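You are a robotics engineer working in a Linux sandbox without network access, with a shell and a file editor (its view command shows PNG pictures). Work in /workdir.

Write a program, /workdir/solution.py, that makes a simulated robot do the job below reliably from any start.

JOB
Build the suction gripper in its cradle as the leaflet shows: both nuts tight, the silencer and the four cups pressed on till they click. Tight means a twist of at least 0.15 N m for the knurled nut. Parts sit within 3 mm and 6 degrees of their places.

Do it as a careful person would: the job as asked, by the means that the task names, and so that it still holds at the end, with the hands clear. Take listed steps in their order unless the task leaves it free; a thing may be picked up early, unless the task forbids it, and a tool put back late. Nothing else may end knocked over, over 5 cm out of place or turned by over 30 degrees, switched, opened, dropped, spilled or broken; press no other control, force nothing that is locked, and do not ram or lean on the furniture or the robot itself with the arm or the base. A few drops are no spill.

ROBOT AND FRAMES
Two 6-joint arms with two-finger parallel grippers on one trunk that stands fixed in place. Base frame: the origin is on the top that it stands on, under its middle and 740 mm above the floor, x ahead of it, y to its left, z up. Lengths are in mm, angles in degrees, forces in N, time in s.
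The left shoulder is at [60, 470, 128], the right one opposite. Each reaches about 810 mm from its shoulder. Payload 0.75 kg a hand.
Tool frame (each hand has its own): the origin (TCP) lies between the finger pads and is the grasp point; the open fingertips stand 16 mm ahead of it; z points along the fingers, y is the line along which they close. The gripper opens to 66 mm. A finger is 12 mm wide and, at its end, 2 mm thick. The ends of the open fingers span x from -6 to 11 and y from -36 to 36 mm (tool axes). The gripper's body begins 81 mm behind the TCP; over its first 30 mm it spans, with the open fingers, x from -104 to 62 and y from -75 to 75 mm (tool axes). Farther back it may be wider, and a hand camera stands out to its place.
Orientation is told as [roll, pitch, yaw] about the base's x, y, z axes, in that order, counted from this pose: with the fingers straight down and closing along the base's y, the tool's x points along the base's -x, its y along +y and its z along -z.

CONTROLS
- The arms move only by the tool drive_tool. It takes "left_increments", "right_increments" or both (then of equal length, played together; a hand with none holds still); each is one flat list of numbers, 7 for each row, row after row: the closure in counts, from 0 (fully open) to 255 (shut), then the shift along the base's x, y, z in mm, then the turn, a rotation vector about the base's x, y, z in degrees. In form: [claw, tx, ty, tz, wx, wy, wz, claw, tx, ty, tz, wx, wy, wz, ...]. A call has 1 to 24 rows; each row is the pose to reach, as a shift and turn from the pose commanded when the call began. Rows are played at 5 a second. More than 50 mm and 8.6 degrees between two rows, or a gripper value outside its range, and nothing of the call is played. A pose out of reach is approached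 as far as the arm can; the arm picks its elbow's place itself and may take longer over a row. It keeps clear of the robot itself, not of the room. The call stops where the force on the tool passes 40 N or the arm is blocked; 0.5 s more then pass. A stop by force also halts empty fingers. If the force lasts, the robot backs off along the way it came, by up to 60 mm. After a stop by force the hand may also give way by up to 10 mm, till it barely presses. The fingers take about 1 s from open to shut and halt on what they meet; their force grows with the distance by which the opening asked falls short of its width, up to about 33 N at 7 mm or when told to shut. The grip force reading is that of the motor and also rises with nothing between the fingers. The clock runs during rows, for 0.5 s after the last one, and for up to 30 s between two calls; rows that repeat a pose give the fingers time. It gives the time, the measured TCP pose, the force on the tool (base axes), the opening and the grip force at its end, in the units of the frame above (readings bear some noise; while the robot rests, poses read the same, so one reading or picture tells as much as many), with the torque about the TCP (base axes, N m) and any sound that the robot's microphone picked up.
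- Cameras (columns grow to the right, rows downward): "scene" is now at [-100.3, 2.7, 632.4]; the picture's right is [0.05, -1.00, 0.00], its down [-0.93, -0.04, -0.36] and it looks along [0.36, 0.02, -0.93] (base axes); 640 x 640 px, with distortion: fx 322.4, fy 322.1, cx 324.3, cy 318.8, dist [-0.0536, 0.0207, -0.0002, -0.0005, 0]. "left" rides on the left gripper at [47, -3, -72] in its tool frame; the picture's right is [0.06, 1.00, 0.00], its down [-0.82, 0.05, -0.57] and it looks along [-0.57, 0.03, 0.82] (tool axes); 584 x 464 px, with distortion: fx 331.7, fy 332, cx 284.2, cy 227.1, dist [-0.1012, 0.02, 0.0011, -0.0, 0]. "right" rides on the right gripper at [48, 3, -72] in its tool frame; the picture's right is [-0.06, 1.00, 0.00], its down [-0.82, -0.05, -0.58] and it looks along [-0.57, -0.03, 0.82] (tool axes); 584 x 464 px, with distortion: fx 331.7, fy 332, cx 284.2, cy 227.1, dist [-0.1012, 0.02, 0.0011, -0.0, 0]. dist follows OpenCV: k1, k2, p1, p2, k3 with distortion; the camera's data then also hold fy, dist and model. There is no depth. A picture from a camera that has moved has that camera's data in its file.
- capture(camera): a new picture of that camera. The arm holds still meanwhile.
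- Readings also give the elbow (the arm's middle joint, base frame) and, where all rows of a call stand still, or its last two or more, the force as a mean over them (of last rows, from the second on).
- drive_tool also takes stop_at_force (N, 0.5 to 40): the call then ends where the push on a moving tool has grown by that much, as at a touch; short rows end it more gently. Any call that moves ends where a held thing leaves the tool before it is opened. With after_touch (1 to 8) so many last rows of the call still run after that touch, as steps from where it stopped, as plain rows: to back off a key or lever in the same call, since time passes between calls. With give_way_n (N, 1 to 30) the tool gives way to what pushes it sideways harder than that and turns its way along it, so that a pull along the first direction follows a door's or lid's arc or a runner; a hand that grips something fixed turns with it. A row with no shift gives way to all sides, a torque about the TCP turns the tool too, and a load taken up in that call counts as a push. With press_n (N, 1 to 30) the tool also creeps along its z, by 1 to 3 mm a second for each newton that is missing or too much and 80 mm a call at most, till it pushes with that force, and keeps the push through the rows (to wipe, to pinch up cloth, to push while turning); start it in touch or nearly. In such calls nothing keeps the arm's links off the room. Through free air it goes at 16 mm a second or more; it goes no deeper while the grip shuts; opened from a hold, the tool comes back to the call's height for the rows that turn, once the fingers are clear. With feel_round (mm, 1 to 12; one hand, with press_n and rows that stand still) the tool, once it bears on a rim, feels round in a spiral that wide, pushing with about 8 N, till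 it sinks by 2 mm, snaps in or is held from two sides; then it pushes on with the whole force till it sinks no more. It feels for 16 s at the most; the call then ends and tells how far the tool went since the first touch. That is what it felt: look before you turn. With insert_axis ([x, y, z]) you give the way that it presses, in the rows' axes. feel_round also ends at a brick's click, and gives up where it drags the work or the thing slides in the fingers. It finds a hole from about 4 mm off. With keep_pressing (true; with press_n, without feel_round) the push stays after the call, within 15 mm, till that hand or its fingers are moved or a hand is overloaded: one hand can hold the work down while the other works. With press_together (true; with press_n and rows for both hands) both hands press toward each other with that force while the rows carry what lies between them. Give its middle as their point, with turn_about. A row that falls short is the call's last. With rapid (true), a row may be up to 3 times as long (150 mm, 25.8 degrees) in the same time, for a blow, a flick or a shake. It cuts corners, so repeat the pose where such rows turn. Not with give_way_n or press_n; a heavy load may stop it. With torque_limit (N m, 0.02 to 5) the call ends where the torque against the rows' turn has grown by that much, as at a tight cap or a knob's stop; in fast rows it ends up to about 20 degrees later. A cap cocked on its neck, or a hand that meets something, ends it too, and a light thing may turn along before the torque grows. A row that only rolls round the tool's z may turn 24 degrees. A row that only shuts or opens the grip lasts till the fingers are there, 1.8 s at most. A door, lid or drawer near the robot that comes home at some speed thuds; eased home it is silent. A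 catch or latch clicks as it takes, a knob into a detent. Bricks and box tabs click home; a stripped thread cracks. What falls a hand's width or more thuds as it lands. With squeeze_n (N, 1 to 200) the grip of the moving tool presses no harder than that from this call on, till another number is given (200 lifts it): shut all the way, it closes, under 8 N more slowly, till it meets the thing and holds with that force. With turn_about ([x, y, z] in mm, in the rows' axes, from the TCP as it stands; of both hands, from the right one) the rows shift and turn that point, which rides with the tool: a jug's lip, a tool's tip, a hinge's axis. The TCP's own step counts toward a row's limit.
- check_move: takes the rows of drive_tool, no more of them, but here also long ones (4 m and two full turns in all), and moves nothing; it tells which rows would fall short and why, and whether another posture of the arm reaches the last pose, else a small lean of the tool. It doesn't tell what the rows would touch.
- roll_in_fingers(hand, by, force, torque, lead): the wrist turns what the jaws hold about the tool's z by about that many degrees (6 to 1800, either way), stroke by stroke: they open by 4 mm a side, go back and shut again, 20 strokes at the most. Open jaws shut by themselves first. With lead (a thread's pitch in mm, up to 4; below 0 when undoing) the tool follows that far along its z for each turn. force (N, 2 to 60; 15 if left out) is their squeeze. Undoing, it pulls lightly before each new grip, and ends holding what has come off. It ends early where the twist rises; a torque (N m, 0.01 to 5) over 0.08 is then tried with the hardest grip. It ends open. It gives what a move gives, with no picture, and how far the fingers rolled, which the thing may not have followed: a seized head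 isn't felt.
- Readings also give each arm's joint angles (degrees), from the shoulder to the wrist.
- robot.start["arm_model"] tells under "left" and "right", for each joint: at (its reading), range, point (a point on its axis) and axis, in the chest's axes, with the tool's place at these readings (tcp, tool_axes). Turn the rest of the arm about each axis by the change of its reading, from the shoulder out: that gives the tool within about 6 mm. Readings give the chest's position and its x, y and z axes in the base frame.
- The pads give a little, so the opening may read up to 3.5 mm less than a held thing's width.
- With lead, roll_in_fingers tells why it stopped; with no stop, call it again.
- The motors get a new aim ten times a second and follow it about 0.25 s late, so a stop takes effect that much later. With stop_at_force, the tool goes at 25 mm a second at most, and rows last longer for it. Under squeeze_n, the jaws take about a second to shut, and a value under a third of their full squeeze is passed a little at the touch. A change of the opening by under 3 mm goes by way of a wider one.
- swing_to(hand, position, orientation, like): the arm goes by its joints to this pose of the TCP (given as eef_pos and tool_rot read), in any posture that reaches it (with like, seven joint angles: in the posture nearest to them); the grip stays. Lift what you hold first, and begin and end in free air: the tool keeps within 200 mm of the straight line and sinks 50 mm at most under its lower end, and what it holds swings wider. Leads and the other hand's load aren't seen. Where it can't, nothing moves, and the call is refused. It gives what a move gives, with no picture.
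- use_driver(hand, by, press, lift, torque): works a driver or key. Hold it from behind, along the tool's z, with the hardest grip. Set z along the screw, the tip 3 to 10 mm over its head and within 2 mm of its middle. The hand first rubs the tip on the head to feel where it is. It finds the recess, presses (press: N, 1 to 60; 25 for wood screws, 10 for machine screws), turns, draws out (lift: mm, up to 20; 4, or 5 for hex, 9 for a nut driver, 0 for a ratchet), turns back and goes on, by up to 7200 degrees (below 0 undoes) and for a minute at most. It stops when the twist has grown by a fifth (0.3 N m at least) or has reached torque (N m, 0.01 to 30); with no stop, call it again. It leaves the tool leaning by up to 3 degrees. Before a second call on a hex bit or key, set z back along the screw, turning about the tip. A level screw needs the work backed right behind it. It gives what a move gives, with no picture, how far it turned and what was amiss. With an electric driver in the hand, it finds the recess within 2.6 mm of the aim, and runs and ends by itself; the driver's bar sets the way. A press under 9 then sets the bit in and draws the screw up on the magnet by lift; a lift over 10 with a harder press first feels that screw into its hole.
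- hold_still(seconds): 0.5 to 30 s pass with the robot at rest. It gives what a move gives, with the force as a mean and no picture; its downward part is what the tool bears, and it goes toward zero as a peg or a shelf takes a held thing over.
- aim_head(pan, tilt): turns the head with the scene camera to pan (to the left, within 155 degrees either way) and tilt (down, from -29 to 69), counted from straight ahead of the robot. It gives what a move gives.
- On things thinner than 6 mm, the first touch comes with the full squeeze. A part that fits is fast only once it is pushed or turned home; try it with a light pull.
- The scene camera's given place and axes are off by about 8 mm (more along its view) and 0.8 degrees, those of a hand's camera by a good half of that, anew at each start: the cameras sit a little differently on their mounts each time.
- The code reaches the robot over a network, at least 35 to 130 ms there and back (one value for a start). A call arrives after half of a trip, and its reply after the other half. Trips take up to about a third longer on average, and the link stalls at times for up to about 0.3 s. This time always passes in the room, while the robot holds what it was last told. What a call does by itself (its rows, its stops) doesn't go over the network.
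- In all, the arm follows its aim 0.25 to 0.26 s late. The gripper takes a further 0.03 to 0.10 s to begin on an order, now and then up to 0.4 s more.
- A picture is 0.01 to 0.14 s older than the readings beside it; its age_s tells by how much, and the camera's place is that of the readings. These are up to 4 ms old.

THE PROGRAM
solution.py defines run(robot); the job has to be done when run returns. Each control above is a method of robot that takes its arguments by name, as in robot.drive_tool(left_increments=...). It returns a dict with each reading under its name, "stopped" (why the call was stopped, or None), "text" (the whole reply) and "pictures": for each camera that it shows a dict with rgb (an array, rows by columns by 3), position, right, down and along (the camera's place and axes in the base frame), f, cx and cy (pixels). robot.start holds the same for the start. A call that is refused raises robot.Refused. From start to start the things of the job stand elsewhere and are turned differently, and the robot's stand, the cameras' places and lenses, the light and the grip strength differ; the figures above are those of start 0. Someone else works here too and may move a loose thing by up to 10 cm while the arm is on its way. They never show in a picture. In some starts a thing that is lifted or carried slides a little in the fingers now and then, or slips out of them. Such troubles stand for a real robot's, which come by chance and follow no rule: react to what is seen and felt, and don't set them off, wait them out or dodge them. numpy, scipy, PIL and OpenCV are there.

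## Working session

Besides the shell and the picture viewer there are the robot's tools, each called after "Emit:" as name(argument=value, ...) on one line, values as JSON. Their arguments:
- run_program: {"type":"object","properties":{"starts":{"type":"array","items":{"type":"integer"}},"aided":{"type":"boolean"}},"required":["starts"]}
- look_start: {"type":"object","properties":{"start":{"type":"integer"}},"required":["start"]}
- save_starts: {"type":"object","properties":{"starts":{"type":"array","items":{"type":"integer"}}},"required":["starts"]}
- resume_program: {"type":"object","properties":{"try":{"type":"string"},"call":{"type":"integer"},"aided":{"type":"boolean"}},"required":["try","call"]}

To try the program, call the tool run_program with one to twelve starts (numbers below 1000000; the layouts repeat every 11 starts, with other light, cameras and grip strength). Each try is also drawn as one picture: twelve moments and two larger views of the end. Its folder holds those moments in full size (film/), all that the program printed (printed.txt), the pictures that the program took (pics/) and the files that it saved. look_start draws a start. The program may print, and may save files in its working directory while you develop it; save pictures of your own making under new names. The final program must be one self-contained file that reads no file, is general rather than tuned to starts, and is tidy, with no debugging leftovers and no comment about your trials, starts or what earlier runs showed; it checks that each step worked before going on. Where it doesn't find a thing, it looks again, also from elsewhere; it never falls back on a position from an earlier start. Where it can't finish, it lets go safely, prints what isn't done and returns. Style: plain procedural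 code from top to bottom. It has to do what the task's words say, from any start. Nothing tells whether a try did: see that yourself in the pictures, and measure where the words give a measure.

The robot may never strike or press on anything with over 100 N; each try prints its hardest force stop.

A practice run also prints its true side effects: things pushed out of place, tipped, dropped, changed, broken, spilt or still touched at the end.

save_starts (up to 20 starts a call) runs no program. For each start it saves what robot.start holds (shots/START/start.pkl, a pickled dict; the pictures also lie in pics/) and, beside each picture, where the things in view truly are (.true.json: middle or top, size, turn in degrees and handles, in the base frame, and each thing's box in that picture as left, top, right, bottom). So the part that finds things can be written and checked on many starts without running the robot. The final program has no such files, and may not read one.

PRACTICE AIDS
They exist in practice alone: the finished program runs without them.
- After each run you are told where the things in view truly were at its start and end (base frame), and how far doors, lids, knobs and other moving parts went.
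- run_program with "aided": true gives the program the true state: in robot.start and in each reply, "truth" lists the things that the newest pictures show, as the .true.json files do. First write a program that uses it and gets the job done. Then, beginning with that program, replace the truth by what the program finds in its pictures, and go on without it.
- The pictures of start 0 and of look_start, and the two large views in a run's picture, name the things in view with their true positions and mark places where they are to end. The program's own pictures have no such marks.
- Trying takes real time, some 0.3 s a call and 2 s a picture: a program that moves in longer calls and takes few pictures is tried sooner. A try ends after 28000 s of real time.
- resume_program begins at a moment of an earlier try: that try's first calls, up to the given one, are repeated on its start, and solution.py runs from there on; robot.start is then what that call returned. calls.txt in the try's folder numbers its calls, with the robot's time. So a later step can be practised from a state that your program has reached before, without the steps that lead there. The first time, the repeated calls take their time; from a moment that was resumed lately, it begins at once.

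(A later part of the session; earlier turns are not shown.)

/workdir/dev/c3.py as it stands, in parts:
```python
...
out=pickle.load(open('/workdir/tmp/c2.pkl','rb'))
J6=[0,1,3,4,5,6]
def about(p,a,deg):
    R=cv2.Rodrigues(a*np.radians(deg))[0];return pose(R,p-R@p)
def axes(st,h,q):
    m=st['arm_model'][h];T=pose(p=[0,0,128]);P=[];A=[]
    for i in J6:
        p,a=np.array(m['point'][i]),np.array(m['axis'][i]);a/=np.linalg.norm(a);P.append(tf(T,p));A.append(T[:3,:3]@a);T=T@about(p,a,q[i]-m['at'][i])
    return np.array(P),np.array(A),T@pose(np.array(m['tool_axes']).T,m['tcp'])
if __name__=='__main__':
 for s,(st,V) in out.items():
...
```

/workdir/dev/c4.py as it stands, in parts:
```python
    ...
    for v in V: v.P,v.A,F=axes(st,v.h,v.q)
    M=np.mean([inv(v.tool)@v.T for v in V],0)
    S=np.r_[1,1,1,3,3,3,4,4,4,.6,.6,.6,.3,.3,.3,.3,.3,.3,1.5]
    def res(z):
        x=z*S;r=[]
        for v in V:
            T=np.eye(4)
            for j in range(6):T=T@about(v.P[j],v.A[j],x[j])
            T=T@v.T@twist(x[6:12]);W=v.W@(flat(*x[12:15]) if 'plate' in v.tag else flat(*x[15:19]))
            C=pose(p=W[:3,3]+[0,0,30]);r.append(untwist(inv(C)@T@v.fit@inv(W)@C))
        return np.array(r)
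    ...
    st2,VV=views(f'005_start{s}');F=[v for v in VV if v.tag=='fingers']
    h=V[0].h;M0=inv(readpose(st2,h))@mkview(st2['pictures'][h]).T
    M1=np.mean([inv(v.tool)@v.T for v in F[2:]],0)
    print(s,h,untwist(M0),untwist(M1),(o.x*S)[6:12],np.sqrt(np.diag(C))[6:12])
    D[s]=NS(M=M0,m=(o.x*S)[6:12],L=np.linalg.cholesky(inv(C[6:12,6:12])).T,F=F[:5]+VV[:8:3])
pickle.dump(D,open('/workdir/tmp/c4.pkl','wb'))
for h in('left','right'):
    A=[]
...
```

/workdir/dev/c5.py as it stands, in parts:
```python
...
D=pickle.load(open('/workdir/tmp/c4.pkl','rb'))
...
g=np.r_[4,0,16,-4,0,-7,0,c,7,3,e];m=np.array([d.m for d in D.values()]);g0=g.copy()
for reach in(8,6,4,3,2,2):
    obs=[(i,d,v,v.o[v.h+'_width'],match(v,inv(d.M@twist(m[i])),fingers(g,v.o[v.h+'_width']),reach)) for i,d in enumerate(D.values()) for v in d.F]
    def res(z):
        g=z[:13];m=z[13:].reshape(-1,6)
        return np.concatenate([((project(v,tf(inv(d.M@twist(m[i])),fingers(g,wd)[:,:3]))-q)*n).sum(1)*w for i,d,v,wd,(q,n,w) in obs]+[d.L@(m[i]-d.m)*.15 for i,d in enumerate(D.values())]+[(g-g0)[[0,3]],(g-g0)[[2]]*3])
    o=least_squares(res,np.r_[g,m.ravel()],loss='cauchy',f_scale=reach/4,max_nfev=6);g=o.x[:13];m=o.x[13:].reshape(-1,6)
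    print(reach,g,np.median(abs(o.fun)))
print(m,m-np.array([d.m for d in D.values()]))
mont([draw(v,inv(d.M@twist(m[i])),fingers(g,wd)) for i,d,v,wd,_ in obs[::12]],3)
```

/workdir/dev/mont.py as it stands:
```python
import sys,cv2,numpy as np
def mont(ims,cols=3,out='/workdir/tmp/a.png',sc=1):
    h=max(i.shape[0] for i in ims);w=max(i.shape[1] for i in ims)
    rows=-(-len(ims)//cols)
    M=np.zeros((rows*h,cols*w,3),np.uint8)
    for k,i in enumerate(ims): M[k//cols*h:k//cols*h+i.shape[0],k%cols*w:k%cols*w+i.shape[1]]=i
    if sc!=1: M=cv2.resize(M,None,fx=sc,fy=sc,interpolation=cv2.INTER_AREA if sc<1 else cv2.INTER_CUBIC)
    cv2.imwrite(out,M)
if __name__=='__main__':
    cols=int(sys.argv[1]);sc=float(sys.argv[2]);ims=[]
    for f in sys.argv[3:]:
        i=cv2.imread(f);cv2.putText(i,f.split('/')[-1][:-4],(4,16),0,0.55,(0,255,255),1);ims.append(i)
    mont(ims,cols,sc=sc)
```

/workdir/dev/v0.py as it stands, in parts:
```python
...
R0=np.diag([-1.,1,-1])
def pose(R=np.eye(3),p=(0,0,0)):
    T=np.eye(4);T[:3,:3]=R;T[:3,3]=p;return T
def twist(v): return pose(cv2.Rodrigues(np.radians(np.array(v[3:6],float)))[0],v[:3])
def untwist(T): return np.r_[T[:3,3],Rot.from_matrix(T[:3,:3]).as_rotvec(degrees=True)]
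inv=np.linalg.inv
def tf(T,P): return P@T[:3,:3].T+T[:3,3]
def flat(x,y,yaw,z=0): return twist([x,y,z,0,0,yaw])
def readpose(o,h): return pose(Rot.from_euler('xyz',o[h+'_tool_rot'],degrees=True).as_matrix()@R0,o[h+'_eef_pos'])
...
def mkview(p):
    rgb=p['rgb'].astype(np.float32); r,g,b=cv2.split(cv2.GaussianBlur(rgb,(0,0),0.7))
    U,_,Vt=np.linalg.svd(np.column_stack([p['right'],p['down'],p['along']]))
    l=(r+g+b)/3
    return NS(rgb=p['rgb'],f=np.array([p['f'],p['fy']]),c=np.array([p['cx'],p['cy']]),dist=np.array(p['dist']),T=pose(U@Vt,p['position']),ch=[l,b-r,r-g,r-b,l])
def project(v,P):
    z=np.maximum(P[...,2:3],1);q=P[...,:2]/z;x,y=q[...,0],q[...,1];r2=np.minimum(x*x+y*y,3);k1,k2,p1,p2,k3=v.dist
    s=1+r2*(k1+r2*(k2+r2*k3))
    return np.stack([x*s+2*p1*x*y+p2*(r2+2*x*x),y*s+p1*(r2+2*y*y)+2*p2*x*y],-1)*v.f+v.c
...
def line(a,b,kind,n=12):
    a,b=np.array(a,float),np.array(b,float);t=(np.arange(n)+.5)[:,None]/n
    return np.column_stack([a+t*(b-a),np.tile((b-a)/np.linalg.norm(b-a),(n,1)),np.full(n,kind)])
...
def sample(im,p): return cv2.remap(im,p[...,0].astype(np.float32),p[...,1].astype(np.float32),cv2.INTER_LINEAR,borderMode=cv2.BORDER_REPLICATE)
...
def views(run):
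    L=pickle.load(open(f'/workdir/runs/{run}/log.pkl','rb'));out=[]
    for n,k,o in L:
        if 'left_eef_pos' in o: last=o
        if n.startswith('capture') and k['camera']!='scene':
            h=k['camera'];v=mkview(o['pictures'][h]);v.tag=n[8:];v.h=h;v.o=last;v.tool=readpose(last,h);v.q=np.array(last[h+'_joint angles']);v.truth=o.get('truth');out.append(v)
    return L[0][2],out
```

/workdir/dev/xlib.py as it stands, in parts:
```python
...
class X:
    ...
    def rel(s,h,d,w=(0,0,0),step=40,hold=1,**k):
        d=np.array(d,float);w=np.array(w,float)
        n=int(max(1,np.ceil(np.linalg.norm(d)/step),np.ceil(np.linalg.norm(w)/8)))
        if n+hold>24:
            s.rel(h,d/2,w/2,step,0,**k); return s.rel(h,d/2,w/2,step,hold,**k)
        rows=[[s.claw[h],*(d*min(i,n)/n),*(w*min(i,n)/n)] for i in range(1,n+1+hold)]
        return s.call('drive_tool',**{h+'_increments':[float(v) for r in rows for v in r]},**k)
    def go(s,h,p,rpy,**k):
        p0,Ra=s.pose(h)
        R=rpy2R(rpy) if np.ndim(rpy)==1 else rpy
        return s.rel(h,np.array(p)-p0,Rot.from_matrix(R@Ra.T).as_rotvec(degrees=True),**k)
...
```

View /workdir/tmp/a.png

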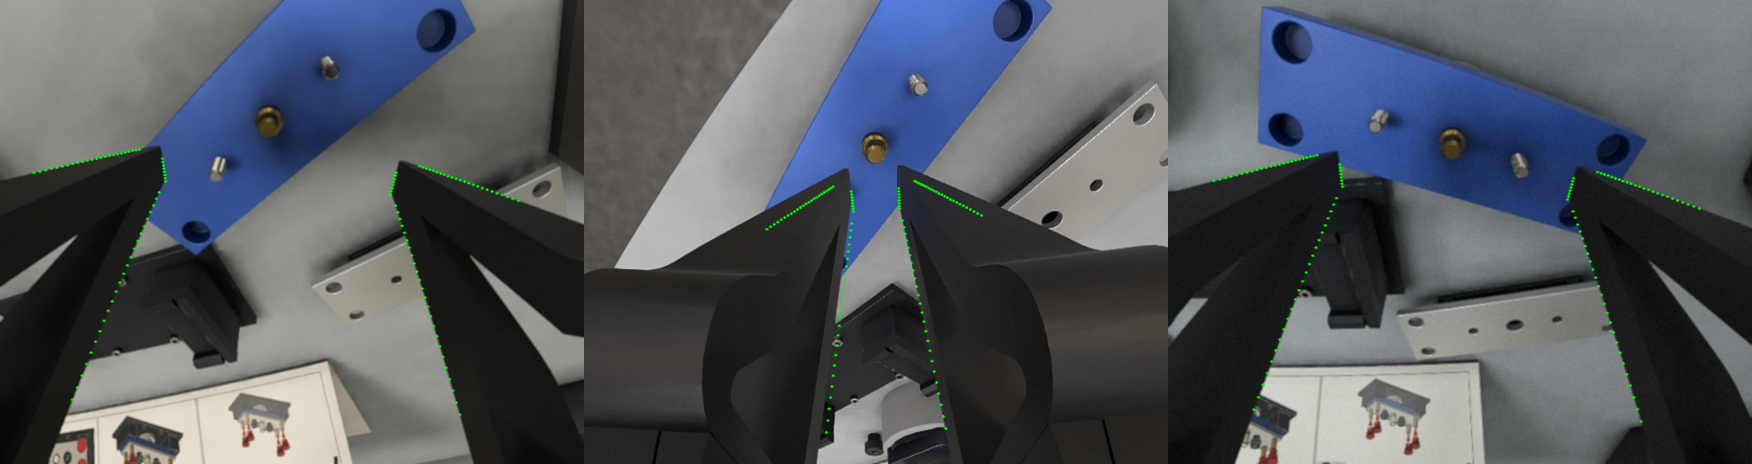

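```bash
cd /workdir/dev; cat > c6.py <<'EOF'
from c3 import *
for s,(st,V) in out.items():
    A=np.vstack([np.c_[v.tool[:3,:3],np.eye(3)] for v in V]);b=np.concatenate([v.T[:3,3]-v.tool[:3,3] for v in V])
    x=np.linalg.lstsq(A[:,:5],b,rcond=None)[0];print(s,x,(A[:,:5]@x-b).reshape(-1,3).std(0))
    if s==0:
        for v in V[-7:]: print(v.tool[:3,3],v.T[:3,3]-tf(v.tool,x[:3]))
st2,VV=views('005_start0')
for v in VV[-6:]: print(v.tool[:3,3],v.T[:3,3],v.q)
EOF
python3 c6.py
python3 - <<'EOF'
import re
s=open('c5.py').read()
s=s.replace("for reach in(8,6,4,3,2,2):","""g=np.array([4.,-0.13,15.7,-4.01,-0.04,-4.15,0.29,-23.66,5.65,7.65,3.91,13.02,14.85]);m=np.array([[2.42,3.86,4.93,0.41,0.05,-0.24],[0.42,-2.81,0.5,-0.5,-1.14,0.76],[4.86,-0.45,-3.22,-0.36,0.56,0.89],[-1.94,2.05,5.36,0.49,0.11,-0.15]])
for d in D.values(): d.F=d.F[:5]+d.F[:0]
for reach in(20,14,8,6,4,3,2,2):""").replace("obs[::12]","obs[3::8]").replace("*.15 for","*.4 for").replace("max_nfev=6","max_nfev=12")
open('c5.py','w').write(s)
EOF
python3 c5.py | tail -10
```

```text
7 [ 47.53  -2.81 -71.46   0.34  -0.68] [0.17 0.2  0.2 ]
0 [ 47.45   2.81 -70.59  -0.61  -0.87] [0.17 0.16 0.15]
[ 259.2 -187.7  115. ] [-0.58 -1.07 -0.08]
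[ 250.7 -185.4  112.1] [-0.39 -0.94 -0.29]
[ 253.6 -181.6  114.9] [-0.68 -0.72 -0.4 ]
[ 254.7 -190.1  111.3] [-0.53 -1.07 -0.17]
[ 254.3 -188.3  116.7] [-0.73 -0.73  0.07]
[ 256.2 -185.1  110.9] [-0.4  -0.85  0.2 ]
[ 254.1 -188.2  115.6] [-0.97 -1.13  0.21]
6 [ 47.46   2.89 -70.51  -1.09   0.09] [0.16 0.17 0.21]
1 [ 47.47  -2.92 -71.43   0.37   0.37] [0.14 0.14 0.16]
[ 255.5 -175.9  107.3] [ 289.3 -212.7  176.5] [ 55.3   3.6   0.  109.3   2.   67.6 -81.6]
[ 255.3 -175.5  107.7] [ 289.7 -212.1  176.6] [ 55.3   3.6   0.  109.2   2.1  67.6 -82.1]
[ 255.3 -175.1  107.9] [ 289.8 -211.9  176.6] [ 55.3   3.7   0.  109.2   2.2  67.6 -82.1]
[ 255.7 -174.9  107.3] [ 290.  -211.6  176.1] [ 55.3   3.8   0.  109.1   2.2  67.6 -82.1]
[ 255.7 -174.6  107.4] [ 290.  -211.1  176.2] [ 55.3   3.8   0.  109.1   2.3  67.6 -82.2]
[ 255.9 -174.5  107.5] [ 290.1 -210.9  176.3] [ 55.3   3.9   0.  109.    2.3  67.7 -82.2]
3 [  4.01  -0.59  15.76  -4.01   0.69  -1.86   0.37 -20.8    5.68  10.57   3.89  15.89  15.93] 0.11804090497310235
2 [  4.01  -0.46  15.93  -4.01   0.58  -1.76   0.34 -20.74   5.67  10.54   3.84  15.88  15.83] 0.10622893525751193
2 [  4.01  -0.37  15.97  -4.01   0.52  -1.71   0.33 -20.66   5.65  10.52   3.78  15.87  15.72] 0.11303798139256906
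[[ 2.61  0.58  3.81 -0.09  0.04 -0.27]
 [-0.82 -2.01 -1.51 -0.61 -0.14 -0.14]
 [ 5.8  -0.18 -2.8  -0.21  0.15  0.53]
 [-1.84 -1.3   4.13 -0.09  0.13 -0.15]] [[ 0.45 -1.42  0.26  0.05  0.43 -0.22]
 [ 0.59  0.56 -0.88  0.02 -0.05 -0.25]
 [ 0.82  0.06 -0.1  -0.03 -0.48  0.34]
 [-0.38 -2.48  0.31 -0.06  0.07 -0.09]]
```

View /workdir/tmp/a.png

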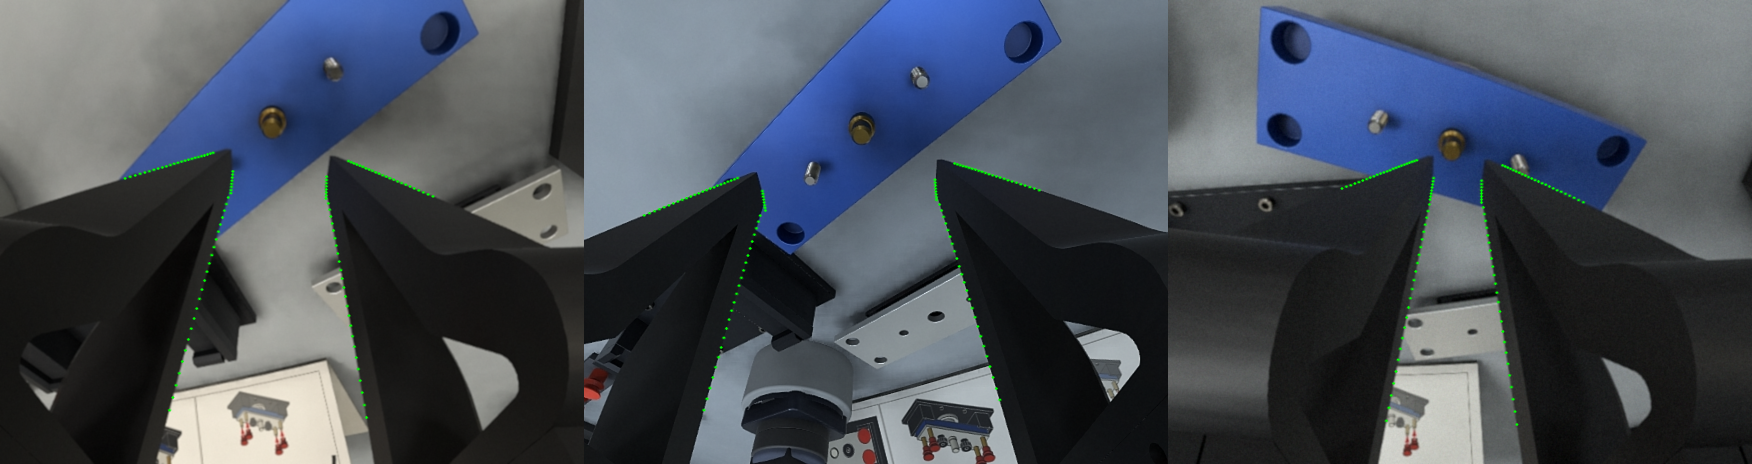

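```bash
cd /workdir/dev; python3 - <<'EOF'
s=open('c4.py').read()
s=s.replace("    M=np.mean([inv(v.tool)@v.T for v in V],0)\n","    M0=twist([47.47,-2.86,-71.45,-28.04,-26.42,83.62] if V[0].h=='left' else [47.47,2.86,-70.55,-26.86,-28.51,90.21])\n    for v in V: v.T=v.tool@M0\n").replace("M0=inv(readpose(st2,h))@mkview(st2['pictures'][h]).T","")
s=s[:s.index("for h in('left'")].replace("untwist(M0),untwist(M1),","res(o.x).std(0),(o.x*S)[:6],")
open('c4.py','w').write(s)
s=open('c5.py').read()
import re
s=re.sub(r"g=np.array\(\[4.,-0.13.*\n","g=np.array([8.,0,16,1,0,-1.71,0.33,-20.66,5.65,10.52,3.78,15.87,15.72]);g0=g.copy();m=np.array([d.m for d in D.values()])\n",s).replace("(20,14,8,","(14,10,8,").replace("(g-g0)[[2]]*3","(g-g0)[[2]]*.3")
open('c5.py','w').write(s)
EOF
python3 c4.py; python3 c5.py | tail -9
```

```text
7 left [0.15 0.13 0.19 0.2  0.17 0.08] [-0.28  0.07 -0.04 -0.38  0.69 -3.13] [ 2.21  1.79  3.85 -0.15 -0.32 -0.14] [0.46 0.18 0.2  0.04 0.34 0.47]
0 right [0.17 0.13 0.22 0.22 0.25 0.05] [ 0.64  0.85 -0.57 -2.69  0.7   0.68] [-1.67 -1.99 -1.56 -0.67 -0.02 -0.  ] [0.52 0.18 0.21 0.04 0.34 0.47]
6 right [0.13 0.13 0.18 0.2  0.16 0.06] [ 0.8   0.03  0.08 -0.45 -1.34 -0.68] [ 4.96 -0.28 -2.94 -0.24  0.6   0.3 ] [0.52 0.18 0.21 0.04 0.33 0.47]
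1 left [0.12 0.11 0.21 0.1  0.13 0.05] [-0.78 -0.56  0.56  2.39 -0.34  2.31] [-1.39  1.16  3.84 -0.05  0.03 -0.04] [0.47 0.18 0.21 0.04 0.34 0.47]
2 [  7.99  -0.07  16.01   1.    -0.07  -2.51   0.29 -21.3    5.6    9.56   3.54  14.9   15.72] 0.09505758070825743
2 [  8.    -0.07  16.01   1.    -0.08  -2.52   0.29 -21.32   5.61   9.54   3.57  14.9   15.68] 0.09505133520374395
[[ 1.65  1.62  4.29 -0.14 -0.03 -0.29]
 [-1.42 -1.76 -1.81 -0.64 -0.15 -0.05]
 [ 5.9  -0.42 -3.   -0.3   0.07  0.59]
 [-1.46 -0.18  4.47 -0.32  0.18 -0.18]] [[-0.56 -0.16  0.44  0.01  0.29 -0.15]
 [ 0.25  0.23 -0.25  0.02 -0.13 -0.05]
 [ 0.94 -0.14 -0.06 -0.06 -0.53  0.3 ]
 [-0.07 -1.34  0.63 -0.26  0.15 -0.14]]
```

```bash
cd /workdir/dev; cat > f1.py <<'EOF'
from c3 import *
import matplotlib;matplotlib.use('Agg');import matplotlib.pyplot as plt
fig,ax=plt.subplots(4,6,figsize=(19,11))
for ri,(run,h) in enumerate([('004_start7','left'),('005_start7','left'),('005_start0','right'),('005_start6','right'),('005_start1','left')]):
    L=pickle.load(open(f'/workdir/runs/{run}/log.pkl','rb'));st=L[0][2];C=readpose(st,h);qp=np.array(st[h+'_joint angles'])[J6];R=[]
    if abs(C[2,3]-203)<2: C[:3,:3]=R0
    for n,k,o in L[1:]:
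        if h+'_increments' not in k: continue
        r=k[h+'_increments'][-6:];C=pose(twist(r)[:3,:3]@C[:3,:3],C[:3,3]+r[:3])
        T=readpose(o,h);q=np.array(o[h+'_joint angles']);P,A,F=axes(st,h,q)
        J=np.vstack([np.cross(A,T[:3,3]-P).T*np.pi/180,A.T])
        e=np.linalg.solve(J,np.r_[C[:3,3]-T[:3,3],Rot.from_matrix(C[:3,:3]@T[:3,:3].T).as_rotvec(degrees=True)])
        tau=-(np.cross(A,T[:3,3]-P)@o[h+'_wrist_force']/1000+A@o[h+'_ft_torque'])
        R.append([e,tau,q[J6]-qp]);qp=q[J6]
    R=np.array(R)
    for j in range(6):
        ax[0,j].plot(R[:,0,j],R[:,1,j],'.');ax[1,j].plot(np.arcsinh(R[:,2,j]*3),R[:,0,j],'.');ax[2,j].plot(np.arcsinh(R[:,2,j]*3),R[:,1,j],'.')
        if ri==0: qq=np.cumsum(R[2:62,2,j]);ax[3,j].plot(qq);ax[3,j].plot(qq+R[2:62,0,j])
    print(run,[np.polyfit(R[:,0,j],R[:,1,j],1).round(2).tolist() for j in range(6)])
plt.tight_layout();plt.savefig('/workdir/tmp/a.png',dpi=90)
EOF
python3 f1.py
```

```text
Traceback (most recent call last):
  File "/workdir/dev/f1.py", line 2, in <module>
    import matplotlib;matplotlib.use('Agg');import matplotlib.pyplot as plt
    ^^^^^^^^^^^^^^^^^
ModuleNotFoundError: No module named 'matplotlib'
```

View /workdir/tmp/a.png

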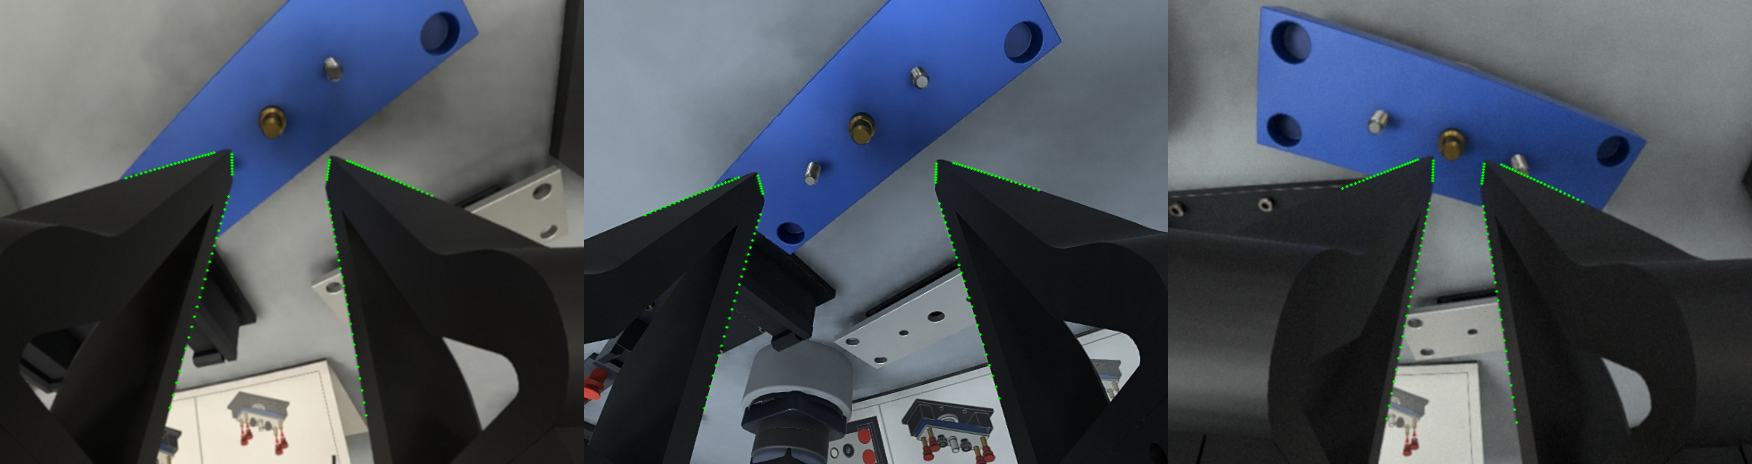

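```bash
cd /workdir/dev; cat > plot.py <<'EOF'
import numpy as np,cv2
from mont import mont
COL=[(200,60,0),(0,120,255),(0,160,0),(0,0,220),(160,0,160),(90,90,90),(160,160,0)]
class Ax:
    def __init__(s): s.d=[];s.t=''
    def plot(s,x,y=None,m='-'):
        if y is None: x,y=np.arange(len(x)),x
        s.d.append((np.array(x,float),np.array(y,float),m))
    def im(s,W,H):
        im=np.full((H,W,3),255,np.uint8)
        if not s.d: return im
        X=np.concatenate([d[0] for d in s.d]);Y=np.concatenate([d[1] for d in s.d])
        fx=lambda x:(40+(x-X.min())/(np.ptp(X)+1e-9)*(W-48));fy=lambda y:(H-20-(y-Y.min())/(np.ptp(Y)+1e-9)*(H-28))
        def ticks(V):
            st=10**np.floor(np.log10(np.ptp(V)/3+1e-9));st*=[k for k in(1,2,5,10) if np.ptp(V)/st/k<=7][0];return np.arange(np.ceil(V.min()/st),V.max()/st+1e-9)*st
        for t in ticks(X): cv2.line(im,(int(fx(t)),0),(int(fx(t)),H-20),(220,)*3);cv2.putText(im,f'{t:g}',(int(fx(t))-10,H-5),0,.35,(0,0,0))
        for t in ticks(Y): cv2.line(im,(40,int(fy(t))),(W,int(fy(t))),(220,)*3);cv2.putText(im,f'{t:g}',(2,int(fy(t))+4),0,.35,(0,0,0))
        for i,(x,y,m) in enumerate(s.d):
            P=np.c_[fx(x),fy(y)].astype(np.int32)
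            if '-' in m: cv2.polylines(im,[P],False,COL[i%7],1,cv2.LINE_AA)
            if '.' in m:
                for p in P: cv2.circle(im,tuple(p.tolist()),2,COL[i%7],-1)
        cv2.putText(im,s.t,(45,14),0,.45,(0,0,0));return im
def subplots(r,c): return np.array([[Ax() for _ in range(c)] for _ in range(r)])
def save(ax,W=300,H=220,out='/workdir/tmp/a.png'): mont([a.im(W,H) for a in ax.ravel()],ax.shape[1],out)
EOF
sed -i 's/^import matplotlib.*/import plot/; s/^fig,ax=.*/ax=plot.subplots(4,6)/; s/^plt.tight.*/plot.save(ax)/' f1.py; python3 f1.py
```

```text
004_start7 [[-0.44, 0.07], [-0.5, -0.55], [5.64, -1.49], [-0.12, 0.05], [-2.58, -1.71], [0.0, -0.0]]
005_start7 [[0.15, -0.04], [0.43, -0.16], [3.39, -1.01], [0.21, -0.07], [0.47, 0.49], [0.02, -0.0]]
005_start0 [[0.69, -0.14], [0.59, -0.11], [4.46, -1.48], [0.0, 0.03], [0.89, 0.88], [0.04, -0.01]]
005_start6 [[0.05, -0.02], [0.7, 0.01], [3.11, -0.49], [0.07, -0.02], [-0.11, -0.02], [0.03, -0.0]]
005_start1 [[-0.03, 0.05], [0.82, -0.49], [2.83, 0.56], [0.08, 0.02], [0.0, 0.17], [-0.01, -0.0]]
```

View /workdir/tmp/a.png

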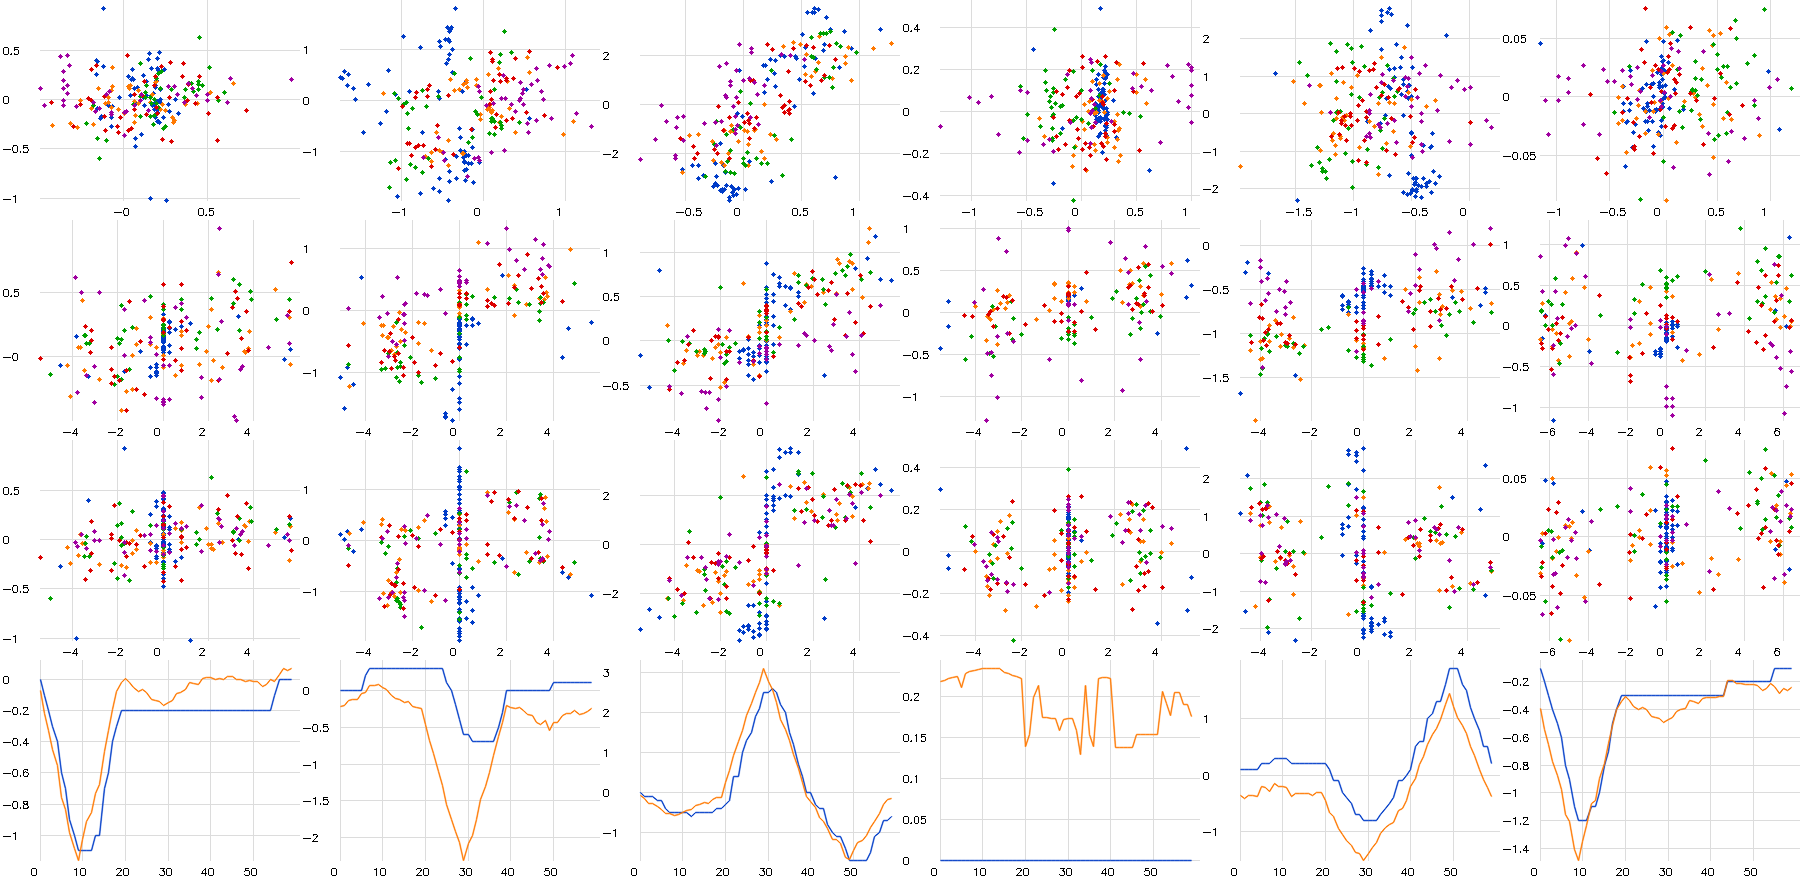

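```bash
cd /workdir; cat > dev/xkin.py <<'EOF'
np.set_printoptions(precision=2,suppress=True,linewidth=170)
J6=[0,1,3,4,5,6]
def pose(R=np.eye(3),p=(0,0,0)):
    T=np.eye(4);T[:3,:3]=R;T[:3,3]=p;return T
def rot(v): return cv2.Rodrigues(np.radians(np.array(v,float)))[0]
def diff(A,B): return np.r_[A[:3,3]-B[:3,3],Rot.from_matrix(A[:3,:3]@B[:3,:3].T).as_rotvec(degrees=True)]
def fk(m,q,jac=False):
    T=pose(p=[0,0,128]);P=[];A=[]
    for i,qi in zip(J6,q):
        p,a=np.array(m['point'][i]),np.array(m['axis'][i]);a=a/np.linalg.norm(a);P.append(T[:3,:3]@p+T[:3,3]);A.append(T[:3,:3]@a);R=rot(a*(qi-m['at'][i]));T=T@pose(R,p-R@p)
    T=T@pose(Rot.from_matrix(np.array(m['tool_axes']).T).as_matrix(),m['tcp'])
    return (T,np.vstack([np.cross(A,T[:3,3]-np.array(P)).T*np.pi/180,np.array(A).T])) if jac else T
def ik(m,G,q):
    for _ in range(6):
        T,J=fk(m,q,True);q=q+np.linalg.solve(J,diff(G,T))
    return q
EOF
cat dev/xlib.py dev/xkin.py > solution.py; cat >> solution.py <<'EOF'
def run(robot):
    x=X(robot);data={}
    try:
      for h,sg in(('left',1),('right',-1)):
        m=robot.start['arm_model'][h]
        getq=lambda:ik(m,pose(*x.pose(h)[::-1]),np.array(x.last[h+'_joint angles'])[J6])
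        x.go(h,[250,330*sg,230],[0,0,-45*sg]);x.go(h,[135,0,120],[0,0,-90*sg])
        if sg==1:
            o=robot.check_move(left_increments=[0,-10,0,0,0,0,0,0,-20,0,0,0,0,0,0,-30,0,0,0,0,0,0,-40,0,0,0,0,0,0,-60,0,0,0,0,0]);print({k:v for k,v in o.items() if k not in('truth','text')})
        c=getq();R=[]
        D=np.array([.2,.75,.4,.2,.2,.15])
        seq=[1]*6+[-1]*12+[1]*12+[-3]*4+[3]*4+[0]*3+[-12,0,12,0,-6]
        for s in seq:
            c2=c+s*np.array([.1,.2,-.15,.1,.1,.1]);d=diff(fk(m,c2),fk(m,c));c=c2
            o=x.rel(h,d[:3],d[3:]);R.append([c,getq(),np.array(o[h+'_joint angles'])[J6]])
        data[h]=np.array(R)
        x.claw[h]=255
        x.go(h,[135,0,40],[0,0,-90*sg])
        P=lambda t,o:print(t,o['time_s'],o[h+'_eef_pos'],o[h+'_tool_rot'],o[h+'_wrist_force'],o['stopped'],{k:v for k,v in o.items() if k not in robot.start and 'allow' not in k})
        for i in range(14): P('dn',x.rel(h,[0,0,-2]))
        P('up',x.rel(h,[0,0,25]))
        P('stop',x.rel(h,[0,0,-30],step=3,stop_at_force=12))
        P('still',x.rel(h,[0,0,0]))
        P('press',x.rel(h,[0,0,0],hold=8,press_n=10))
        P('still',x.rel(h,[0,0,0]))
        P('up',x.rel(h,[0,0,25]))
        x.go(h,[135,0,150],[0,0,-90*sg]);x.go(h,[250,330*sg,230],[0,0,-45*sg])
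    finally: pickle.dump(data,open('data.pkl','wb'))
EOF
```

```text
(no output)
```

Emit:
run_program(starts=[7], aided=true)

```text
start 7: the program ran to its end; ended at 163 s after 143 calls; force stops 1, the hardest at 45 N; side effects: none; picture: runs/006_start7/film.png
truly, at the start (base frame, mm): gripper body middle [19.0, 223.0, 27.0], turned -67.0 degrees; retaining plate middle [145.0, 290.0, 19.0], turned -76.0 degrees; cup stem middle [1.0, -149.0, 30.0], turned -72.0 degrees; cup stem middle [15.0, -192.0, 30.0], turned -72.0 degrees; cup stem middle [29.0, -235.0, 30.0], turned -72.0 degrees; cup stem middle [43.0, -277.0, 30.0], turned -72.0 degrees; suction cup middle [132.0, -136.0, 20.0], turned -95.0 degrees; suction cup middle [128.0, -184.0, 20.0], turned -95.0 degrees; suction cup middle [124.0, -232.0, 20.0], turned -95.0 degrees; suction cup middle [119.0, -280.0, 20.0], turned -95.0 degrees; knurled nut middle [208.0, -145.0, 10.0], turned -62.0 degrees; knurled nut middle [205.0, -193.0, 10.0], turned -83.0 degrees; exhaust silencer middle [227.0, -292.0, 15.0], turned -69.0 degrees; black antistatic tote middle [500.0, 480.0, 28.0], turned -92.0 degrees; price list book middle [500.0, -370.0, 8.0], turned -96.0 degrees; plate rest middle [145.0, 290.0, 8.0], turned 14.0 degrees
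truly, at the end (base frame, mm): gripper body middle [19.0, 223.0, 27.0], turned -67.0 degrees; retaining plate middle [145.0, 290.0, 19.0], turned -76.0 degrees; cup stem middle [1.0, -149.0, 30.0], turned -72.0 degrees; cup stem middle [15.0, -192.0, 30.0], turned -72.0 degrees; cup stem middle [29.0, -235.0, 30.0], turned -72.0 degrees; cup stem middle [43.0, -277.0, 30.0], turned -72.0 degrees; suction cup middle [132.0, -136.0, 20.0], turned -95.0 degrees; suction cup middle [128.0, -184.0, 20.0], turned -95.0 degrees; suction cup middle [124.0, -232.0, 20.0], turned -95.0 degrees; suction cup middle [119.0, -280.0, 20.0], turned -95.0 degrees; knurled nut middle [208.0, -145.0, 10.0], turned -62.0 degrees; knurled nut middle [205.0, -193.0, 10.0], turned -83.0 degrees; exhaust silencer middle [227.0, -292.0, 15.0], turned -69.0 degrees; plate rest middle [145.0, 290.0, 8.0], turned 14.0 degrees; cup holder middle [126.0, -208.0, 7.0], turned -95.0 degrees; price list book middle [500.0, -370.0, 8.0], turned -96.0 degrees
5.0, 19.3] None {}
dn 140.3 [143.3, 1.6, 52.5] [-0.5, -2.2, 89.4] [1.2, -5.1, 22.1] None {}
dn 141.4 [143.3, 1.6, 52.5] [-0.5, -2.2, 89.4] [0.7, -6.8, 24.8] None {}
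dn 142.4 [143.3, 1.6, 52.5] [-0.5, -2.3, 89.4] [-0.2, -7.1, 28.8] None {}
dn 143.4 [143.3, 1.6, 52.5] [-0.5, -2.3, 89.4] [-0.6, -8.8, 32.3] None {}
dn 144.4 [143.3, 1.6, 52.6] [-0.5, -2.4, 89.4] [0.5, -9.7, 33.7] None {}
dn 145.5 [143.2, 1.5, 52.6] [-0.5, -2.5, 89.4] [0.6, -10.8, 38.1] None {}
dn 146.4 [142.8, 1.5, 52.6] [-0.6, -2.5, 89.4] [-0.3, -1.3, -1.6] stopped in row 2 (right hand): the force on the tool passed its limit at 45 N (the readings are from after the stop); the commanded pose is now the measured one {'stops so far': '1, the hardest at 45 N', 'stopped in row 2 (right hand)': 'the force on the tool passed its limit at 45 N (the readings are from after the stop); the commanded pose is now the measured one'}
dn 147.4 [142.5, 1.6, 52.8] [-0.6, -2.5, 89.4] [0.1, -2.5, 1.7] None {'stops so far': '1, the hardest at 45 N'}
dn 148.4 [142.5, 1.6, 52.8] [-0.6, -2.5, 89.4] [0.9, 1.7, 6.3] None {'stops so far': '1, the hardest at 45 N'}
dn 149.5 [142.5, 1.6, 52.8] [-0.6, -2.5, 89.4] [-0.3, 1.5, 10.8] None {'stops so far': '1, the hardest at 45 N'}
up 150.5 [142.2, -0.8, 59.6] [-0.4, -1.0, 89.4] [0.3, 1.4, -5.0] None {'stops so far': '1, the hardest at 45 N'}
stop 153.3 [143.1, 3.7, 52.9] [-0.6, -3.2, 89.5] [-0.5, -1.9, -0.3] stopped in row 11 (right hand): the force on the tool changed by as much as was asked; the commanded pose now lies on the row's line, as far along as the tool got {'stops so far': '1, the hardest at 45 N', 'stopped in row 11 (right hand)': "the force on the tool changed by as much as was asked; the commanded pose now lies on the row's line, as far along as the tool got"}
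still 154.4 [143.2, 3.6, 52.9] [-0.7, -3.2, 89.5] [-0.6, -1.6, -0.4] None {'left_mean force': [-0.25, 0.47, -0.58], 'right_mean force': [0.05, -1.69, -0.48], 'stops so far': '1, the hardest at 45 N'}
press 156.8 [143.5, 4.4, 53.0] [-0.7, -3.5, 89.4] [-0.7, -2.5, 11.5] None {'left_mean force': [-0.27, 0.21, -0.34], 'right_mean force': [-0.49, -3.83, 11.42], 'stops so far': '1, the hardest at 45 N'}
still 157.8 [143.5, 4.5, 53.0] [-0.7, -3.5, 89.4] [0.0, -3.4, 11.1] None {'left_mean force': [-0.38, 0.06, -0.13], 'right_mean force': [-0.49, -2.8, 11.03], 'stops so far': '1, the hardest at 45 N'}
up 158.8 [143.3, 4.0, 62.8] [-0.5, -2.2, 89.4] [0.2, -0.1, -3.6] None {'stops so far': '1, the hardest at 45 N'}
```

```bash
cd /workdir/dev; python3 - <<'EOF'
import pickle,plot,numpy as np,glob
d=pickle.load(open(sorted(glob.glob('/workdir/runs/*/data.pkl'))[-1],'rb'))
ax=plot.subplots(4,3)
for i,(h,R) in enumerate(d.items()):
    for j in range(6):
        a=ax[i*2+j//3,j%3];a.t=f'{h}{j+1}'
        for k in range(3): a.plot(np.arange(len(R)),R[:,k,j],'.-')
plot.save(ax,560,240)
EOF
```

```text
(no output)
```

View /workdir/tmp/a.png

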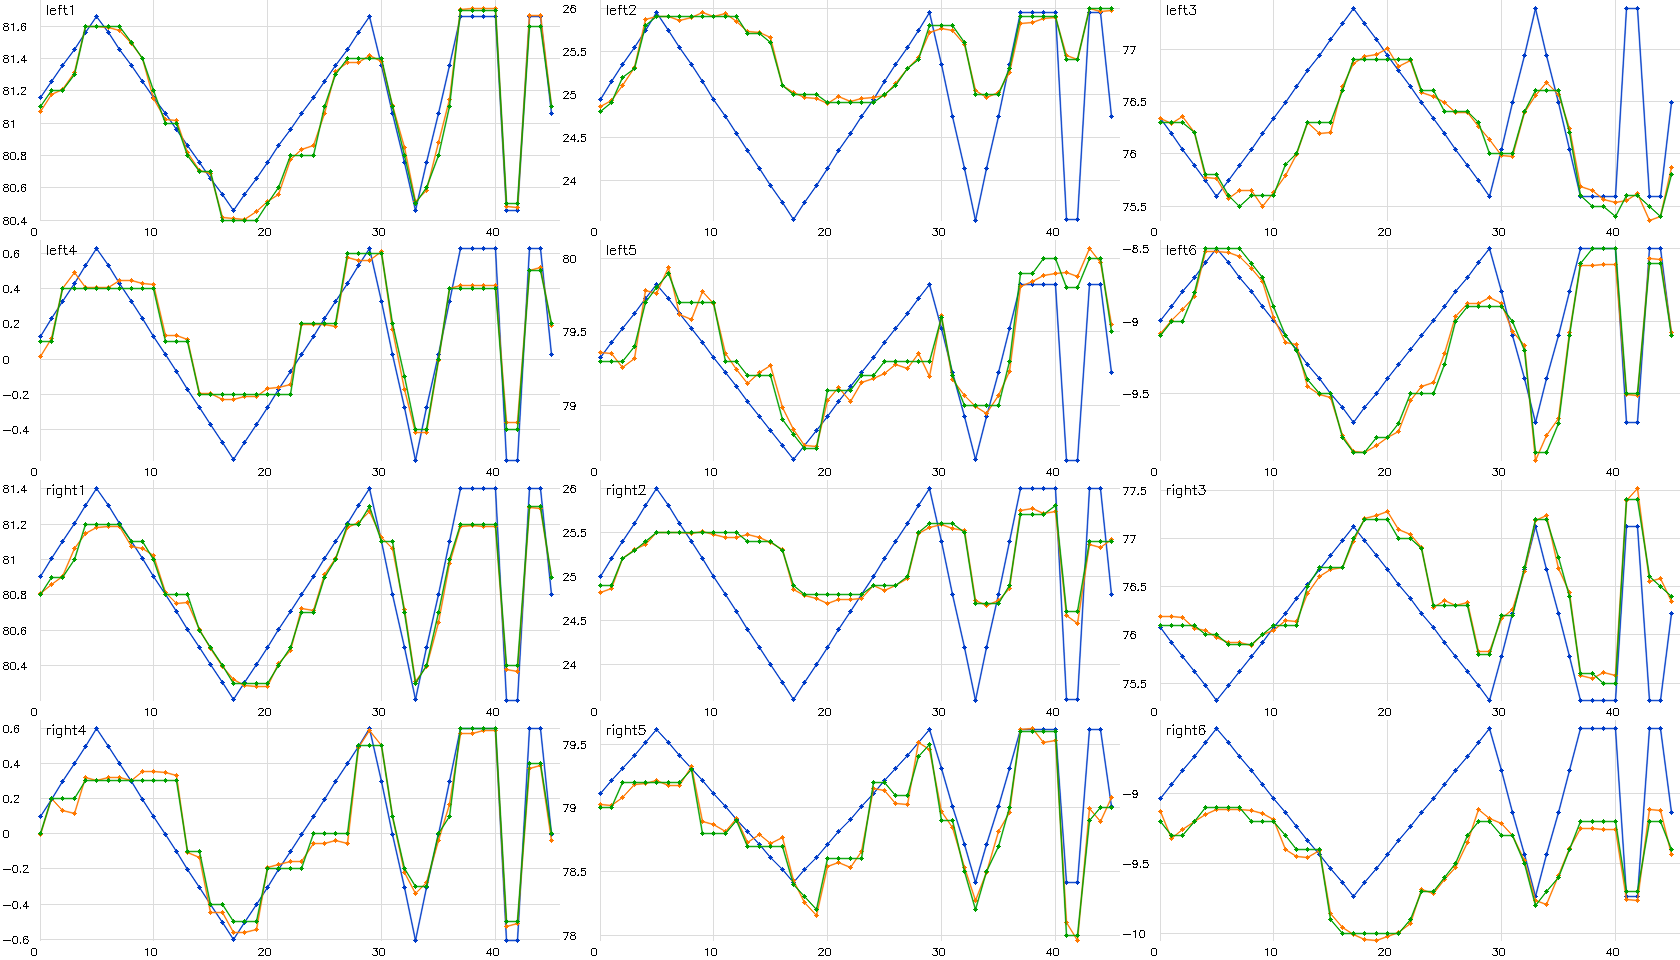

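```bash
cd /workdir/dev; head -c 900 ../runs/006_start7/printed.txt; cat > g1.py <<'EOF'
from c3 import *
M0={'left':twist([47.47,-2.86,-71.45,-28.04,-26.42,83.62]),'right':twist([47.47,2.86,-70.55,-26.86,-28.51,90.21])}
CAL={7:[-0.28,0.07,-0.04,-0.38,0.69,-3.13,2.21,1.79,3.85,-0.15,-0.32,-0.14],0:[0.64,0.85,-0.57,-2.69,0.7,0.68,-1.67,-1.99,-1.56,-0.67,-0.02,0],6:[0.8,0.03,0.08,-0.45,-1.34,-0.68,4.96,-0.28,-2.94,-0.24,0.6,0.3],1:[-0.78,-0.56,0.56,2.39,-0.34,2.31,-1.39,1.16,3.84,-0.05,0.03,-0.04]}
def cal(st,v,x):
    P,A,F=axes(st,v.h,v.q);T=np.eye(4)
    for j in range(6):T=T@about(P[j],A[j],x[j])
    v.C=T@v.tool@M0[v.h]@twist(x[6:]);return v
def rectify(v,W,xr,yr,sc=4,gam=.5):
    X,Y=np.meshgrid(np.arange(*xr,1/sc),np.arange(yr[1],yr[0],-1/sc));P=np.stack([X,Y,0*X],-1)
    im=(255*(sample(v.rgb[:,:,::-1].copy(),project(v,tf(inv(v.C)@W,P)))/255.)**gam).astype(np.uint8)
    for x in range(xr[0],xr[1],10):
        cv2.putText(im,str(x),(int((x-xr[0])*sc),10),0,.33,(0,255,255))
        for y in range(yr[0],yr[1],10): cv2.circle(im,(int((x-xr[0])*sc),int((yr[1]-y)*sc)),1,(0,0,255),-1)
    for y in range(yr[0],yr[1],10): cv2.putText(im,str(y),(0,int((yr[1]-y)*sc)),0,.33,(0,255,255))
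    return im
if __name__=='__main__':
    st,V=views('003_start7');st,V4=views('004_start7')
    U=[cal(st,v,CAL[7]) for v in (V[5],V[6],V[7],V4[2])]
    W=flat(132,42,-90)
    mont([rectify(v,W@pose(p=[0,0,z]),(10,130),(-60,60)) for z in(8,42) for v in U[:3]]+[rectify(U[3],W@pose(p=[0,0,8]),(-50,70),(-60,60)),rectify(U[3],W@twist([0,33,0,90,0,0]),(10,130),(-20,100))],4)
EOF
python3 g1.py
```

```text
{'stopped': None, 'every row is in reach': '', 'pictures': {}}
dn 54.7 [136.4, 0.1, 49.9] [0.4, -1.4, -90.1] [0.7, -2.0, 3.6] None {}
dn 55.7 [136.3, 0.2, 47.1] [0.4, -1.3, -90.1] [0.6, -0.1, 3.0] None {}
dn 56.8 [136.3, -0.2, 46.4] [0.4, -1.4, -90.1] [0.4, -1.4, 2.7] None {}
dn 57.8 [136.1, 0.2, 44.3] [0.4, -1.4, -90.1] [-0.1, -2.0, 2.6] None {}
dn 58.8 [136.3, -0.2, 41.4] [0.4, -1.3, -90.1] [1.2, -1.2, 2.3] None {}
dn 59.8 [136.5, -0.7, 38.7] [0.4, -1.4, -90.1] [0.7, -2.0, 3.1] None {}
dn 60.8 [136.2, -0.5, 37.1] [0.4, -1.4, -90.1] [0.7, -2.4, 4.2] None {}
dn 61.9 [136.3, -0.3, 35.6] [0.4, -1.4, -90.1] [-0.1, -2.9, 3.4] None {}
dn 62.9 [136.2, 0.1, 33.5] [0.4, -1.4, -90.1] [0.0, -2.9, 3.4] None {}
dn 63.9 [136.3, -0.0, 31.1] [0.4, -1.3, -90.1] [0.5, -1.7, 3.7] None {}
dn 64.9 [136.4, -0.1, 30.6] [0.4, -1.3, -90.0] [0.4, -0.4, 8.7] None {}
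dn 66.0 [136.3, 0.8, 27.9] [0.5, -1.3, -89.8] [
```

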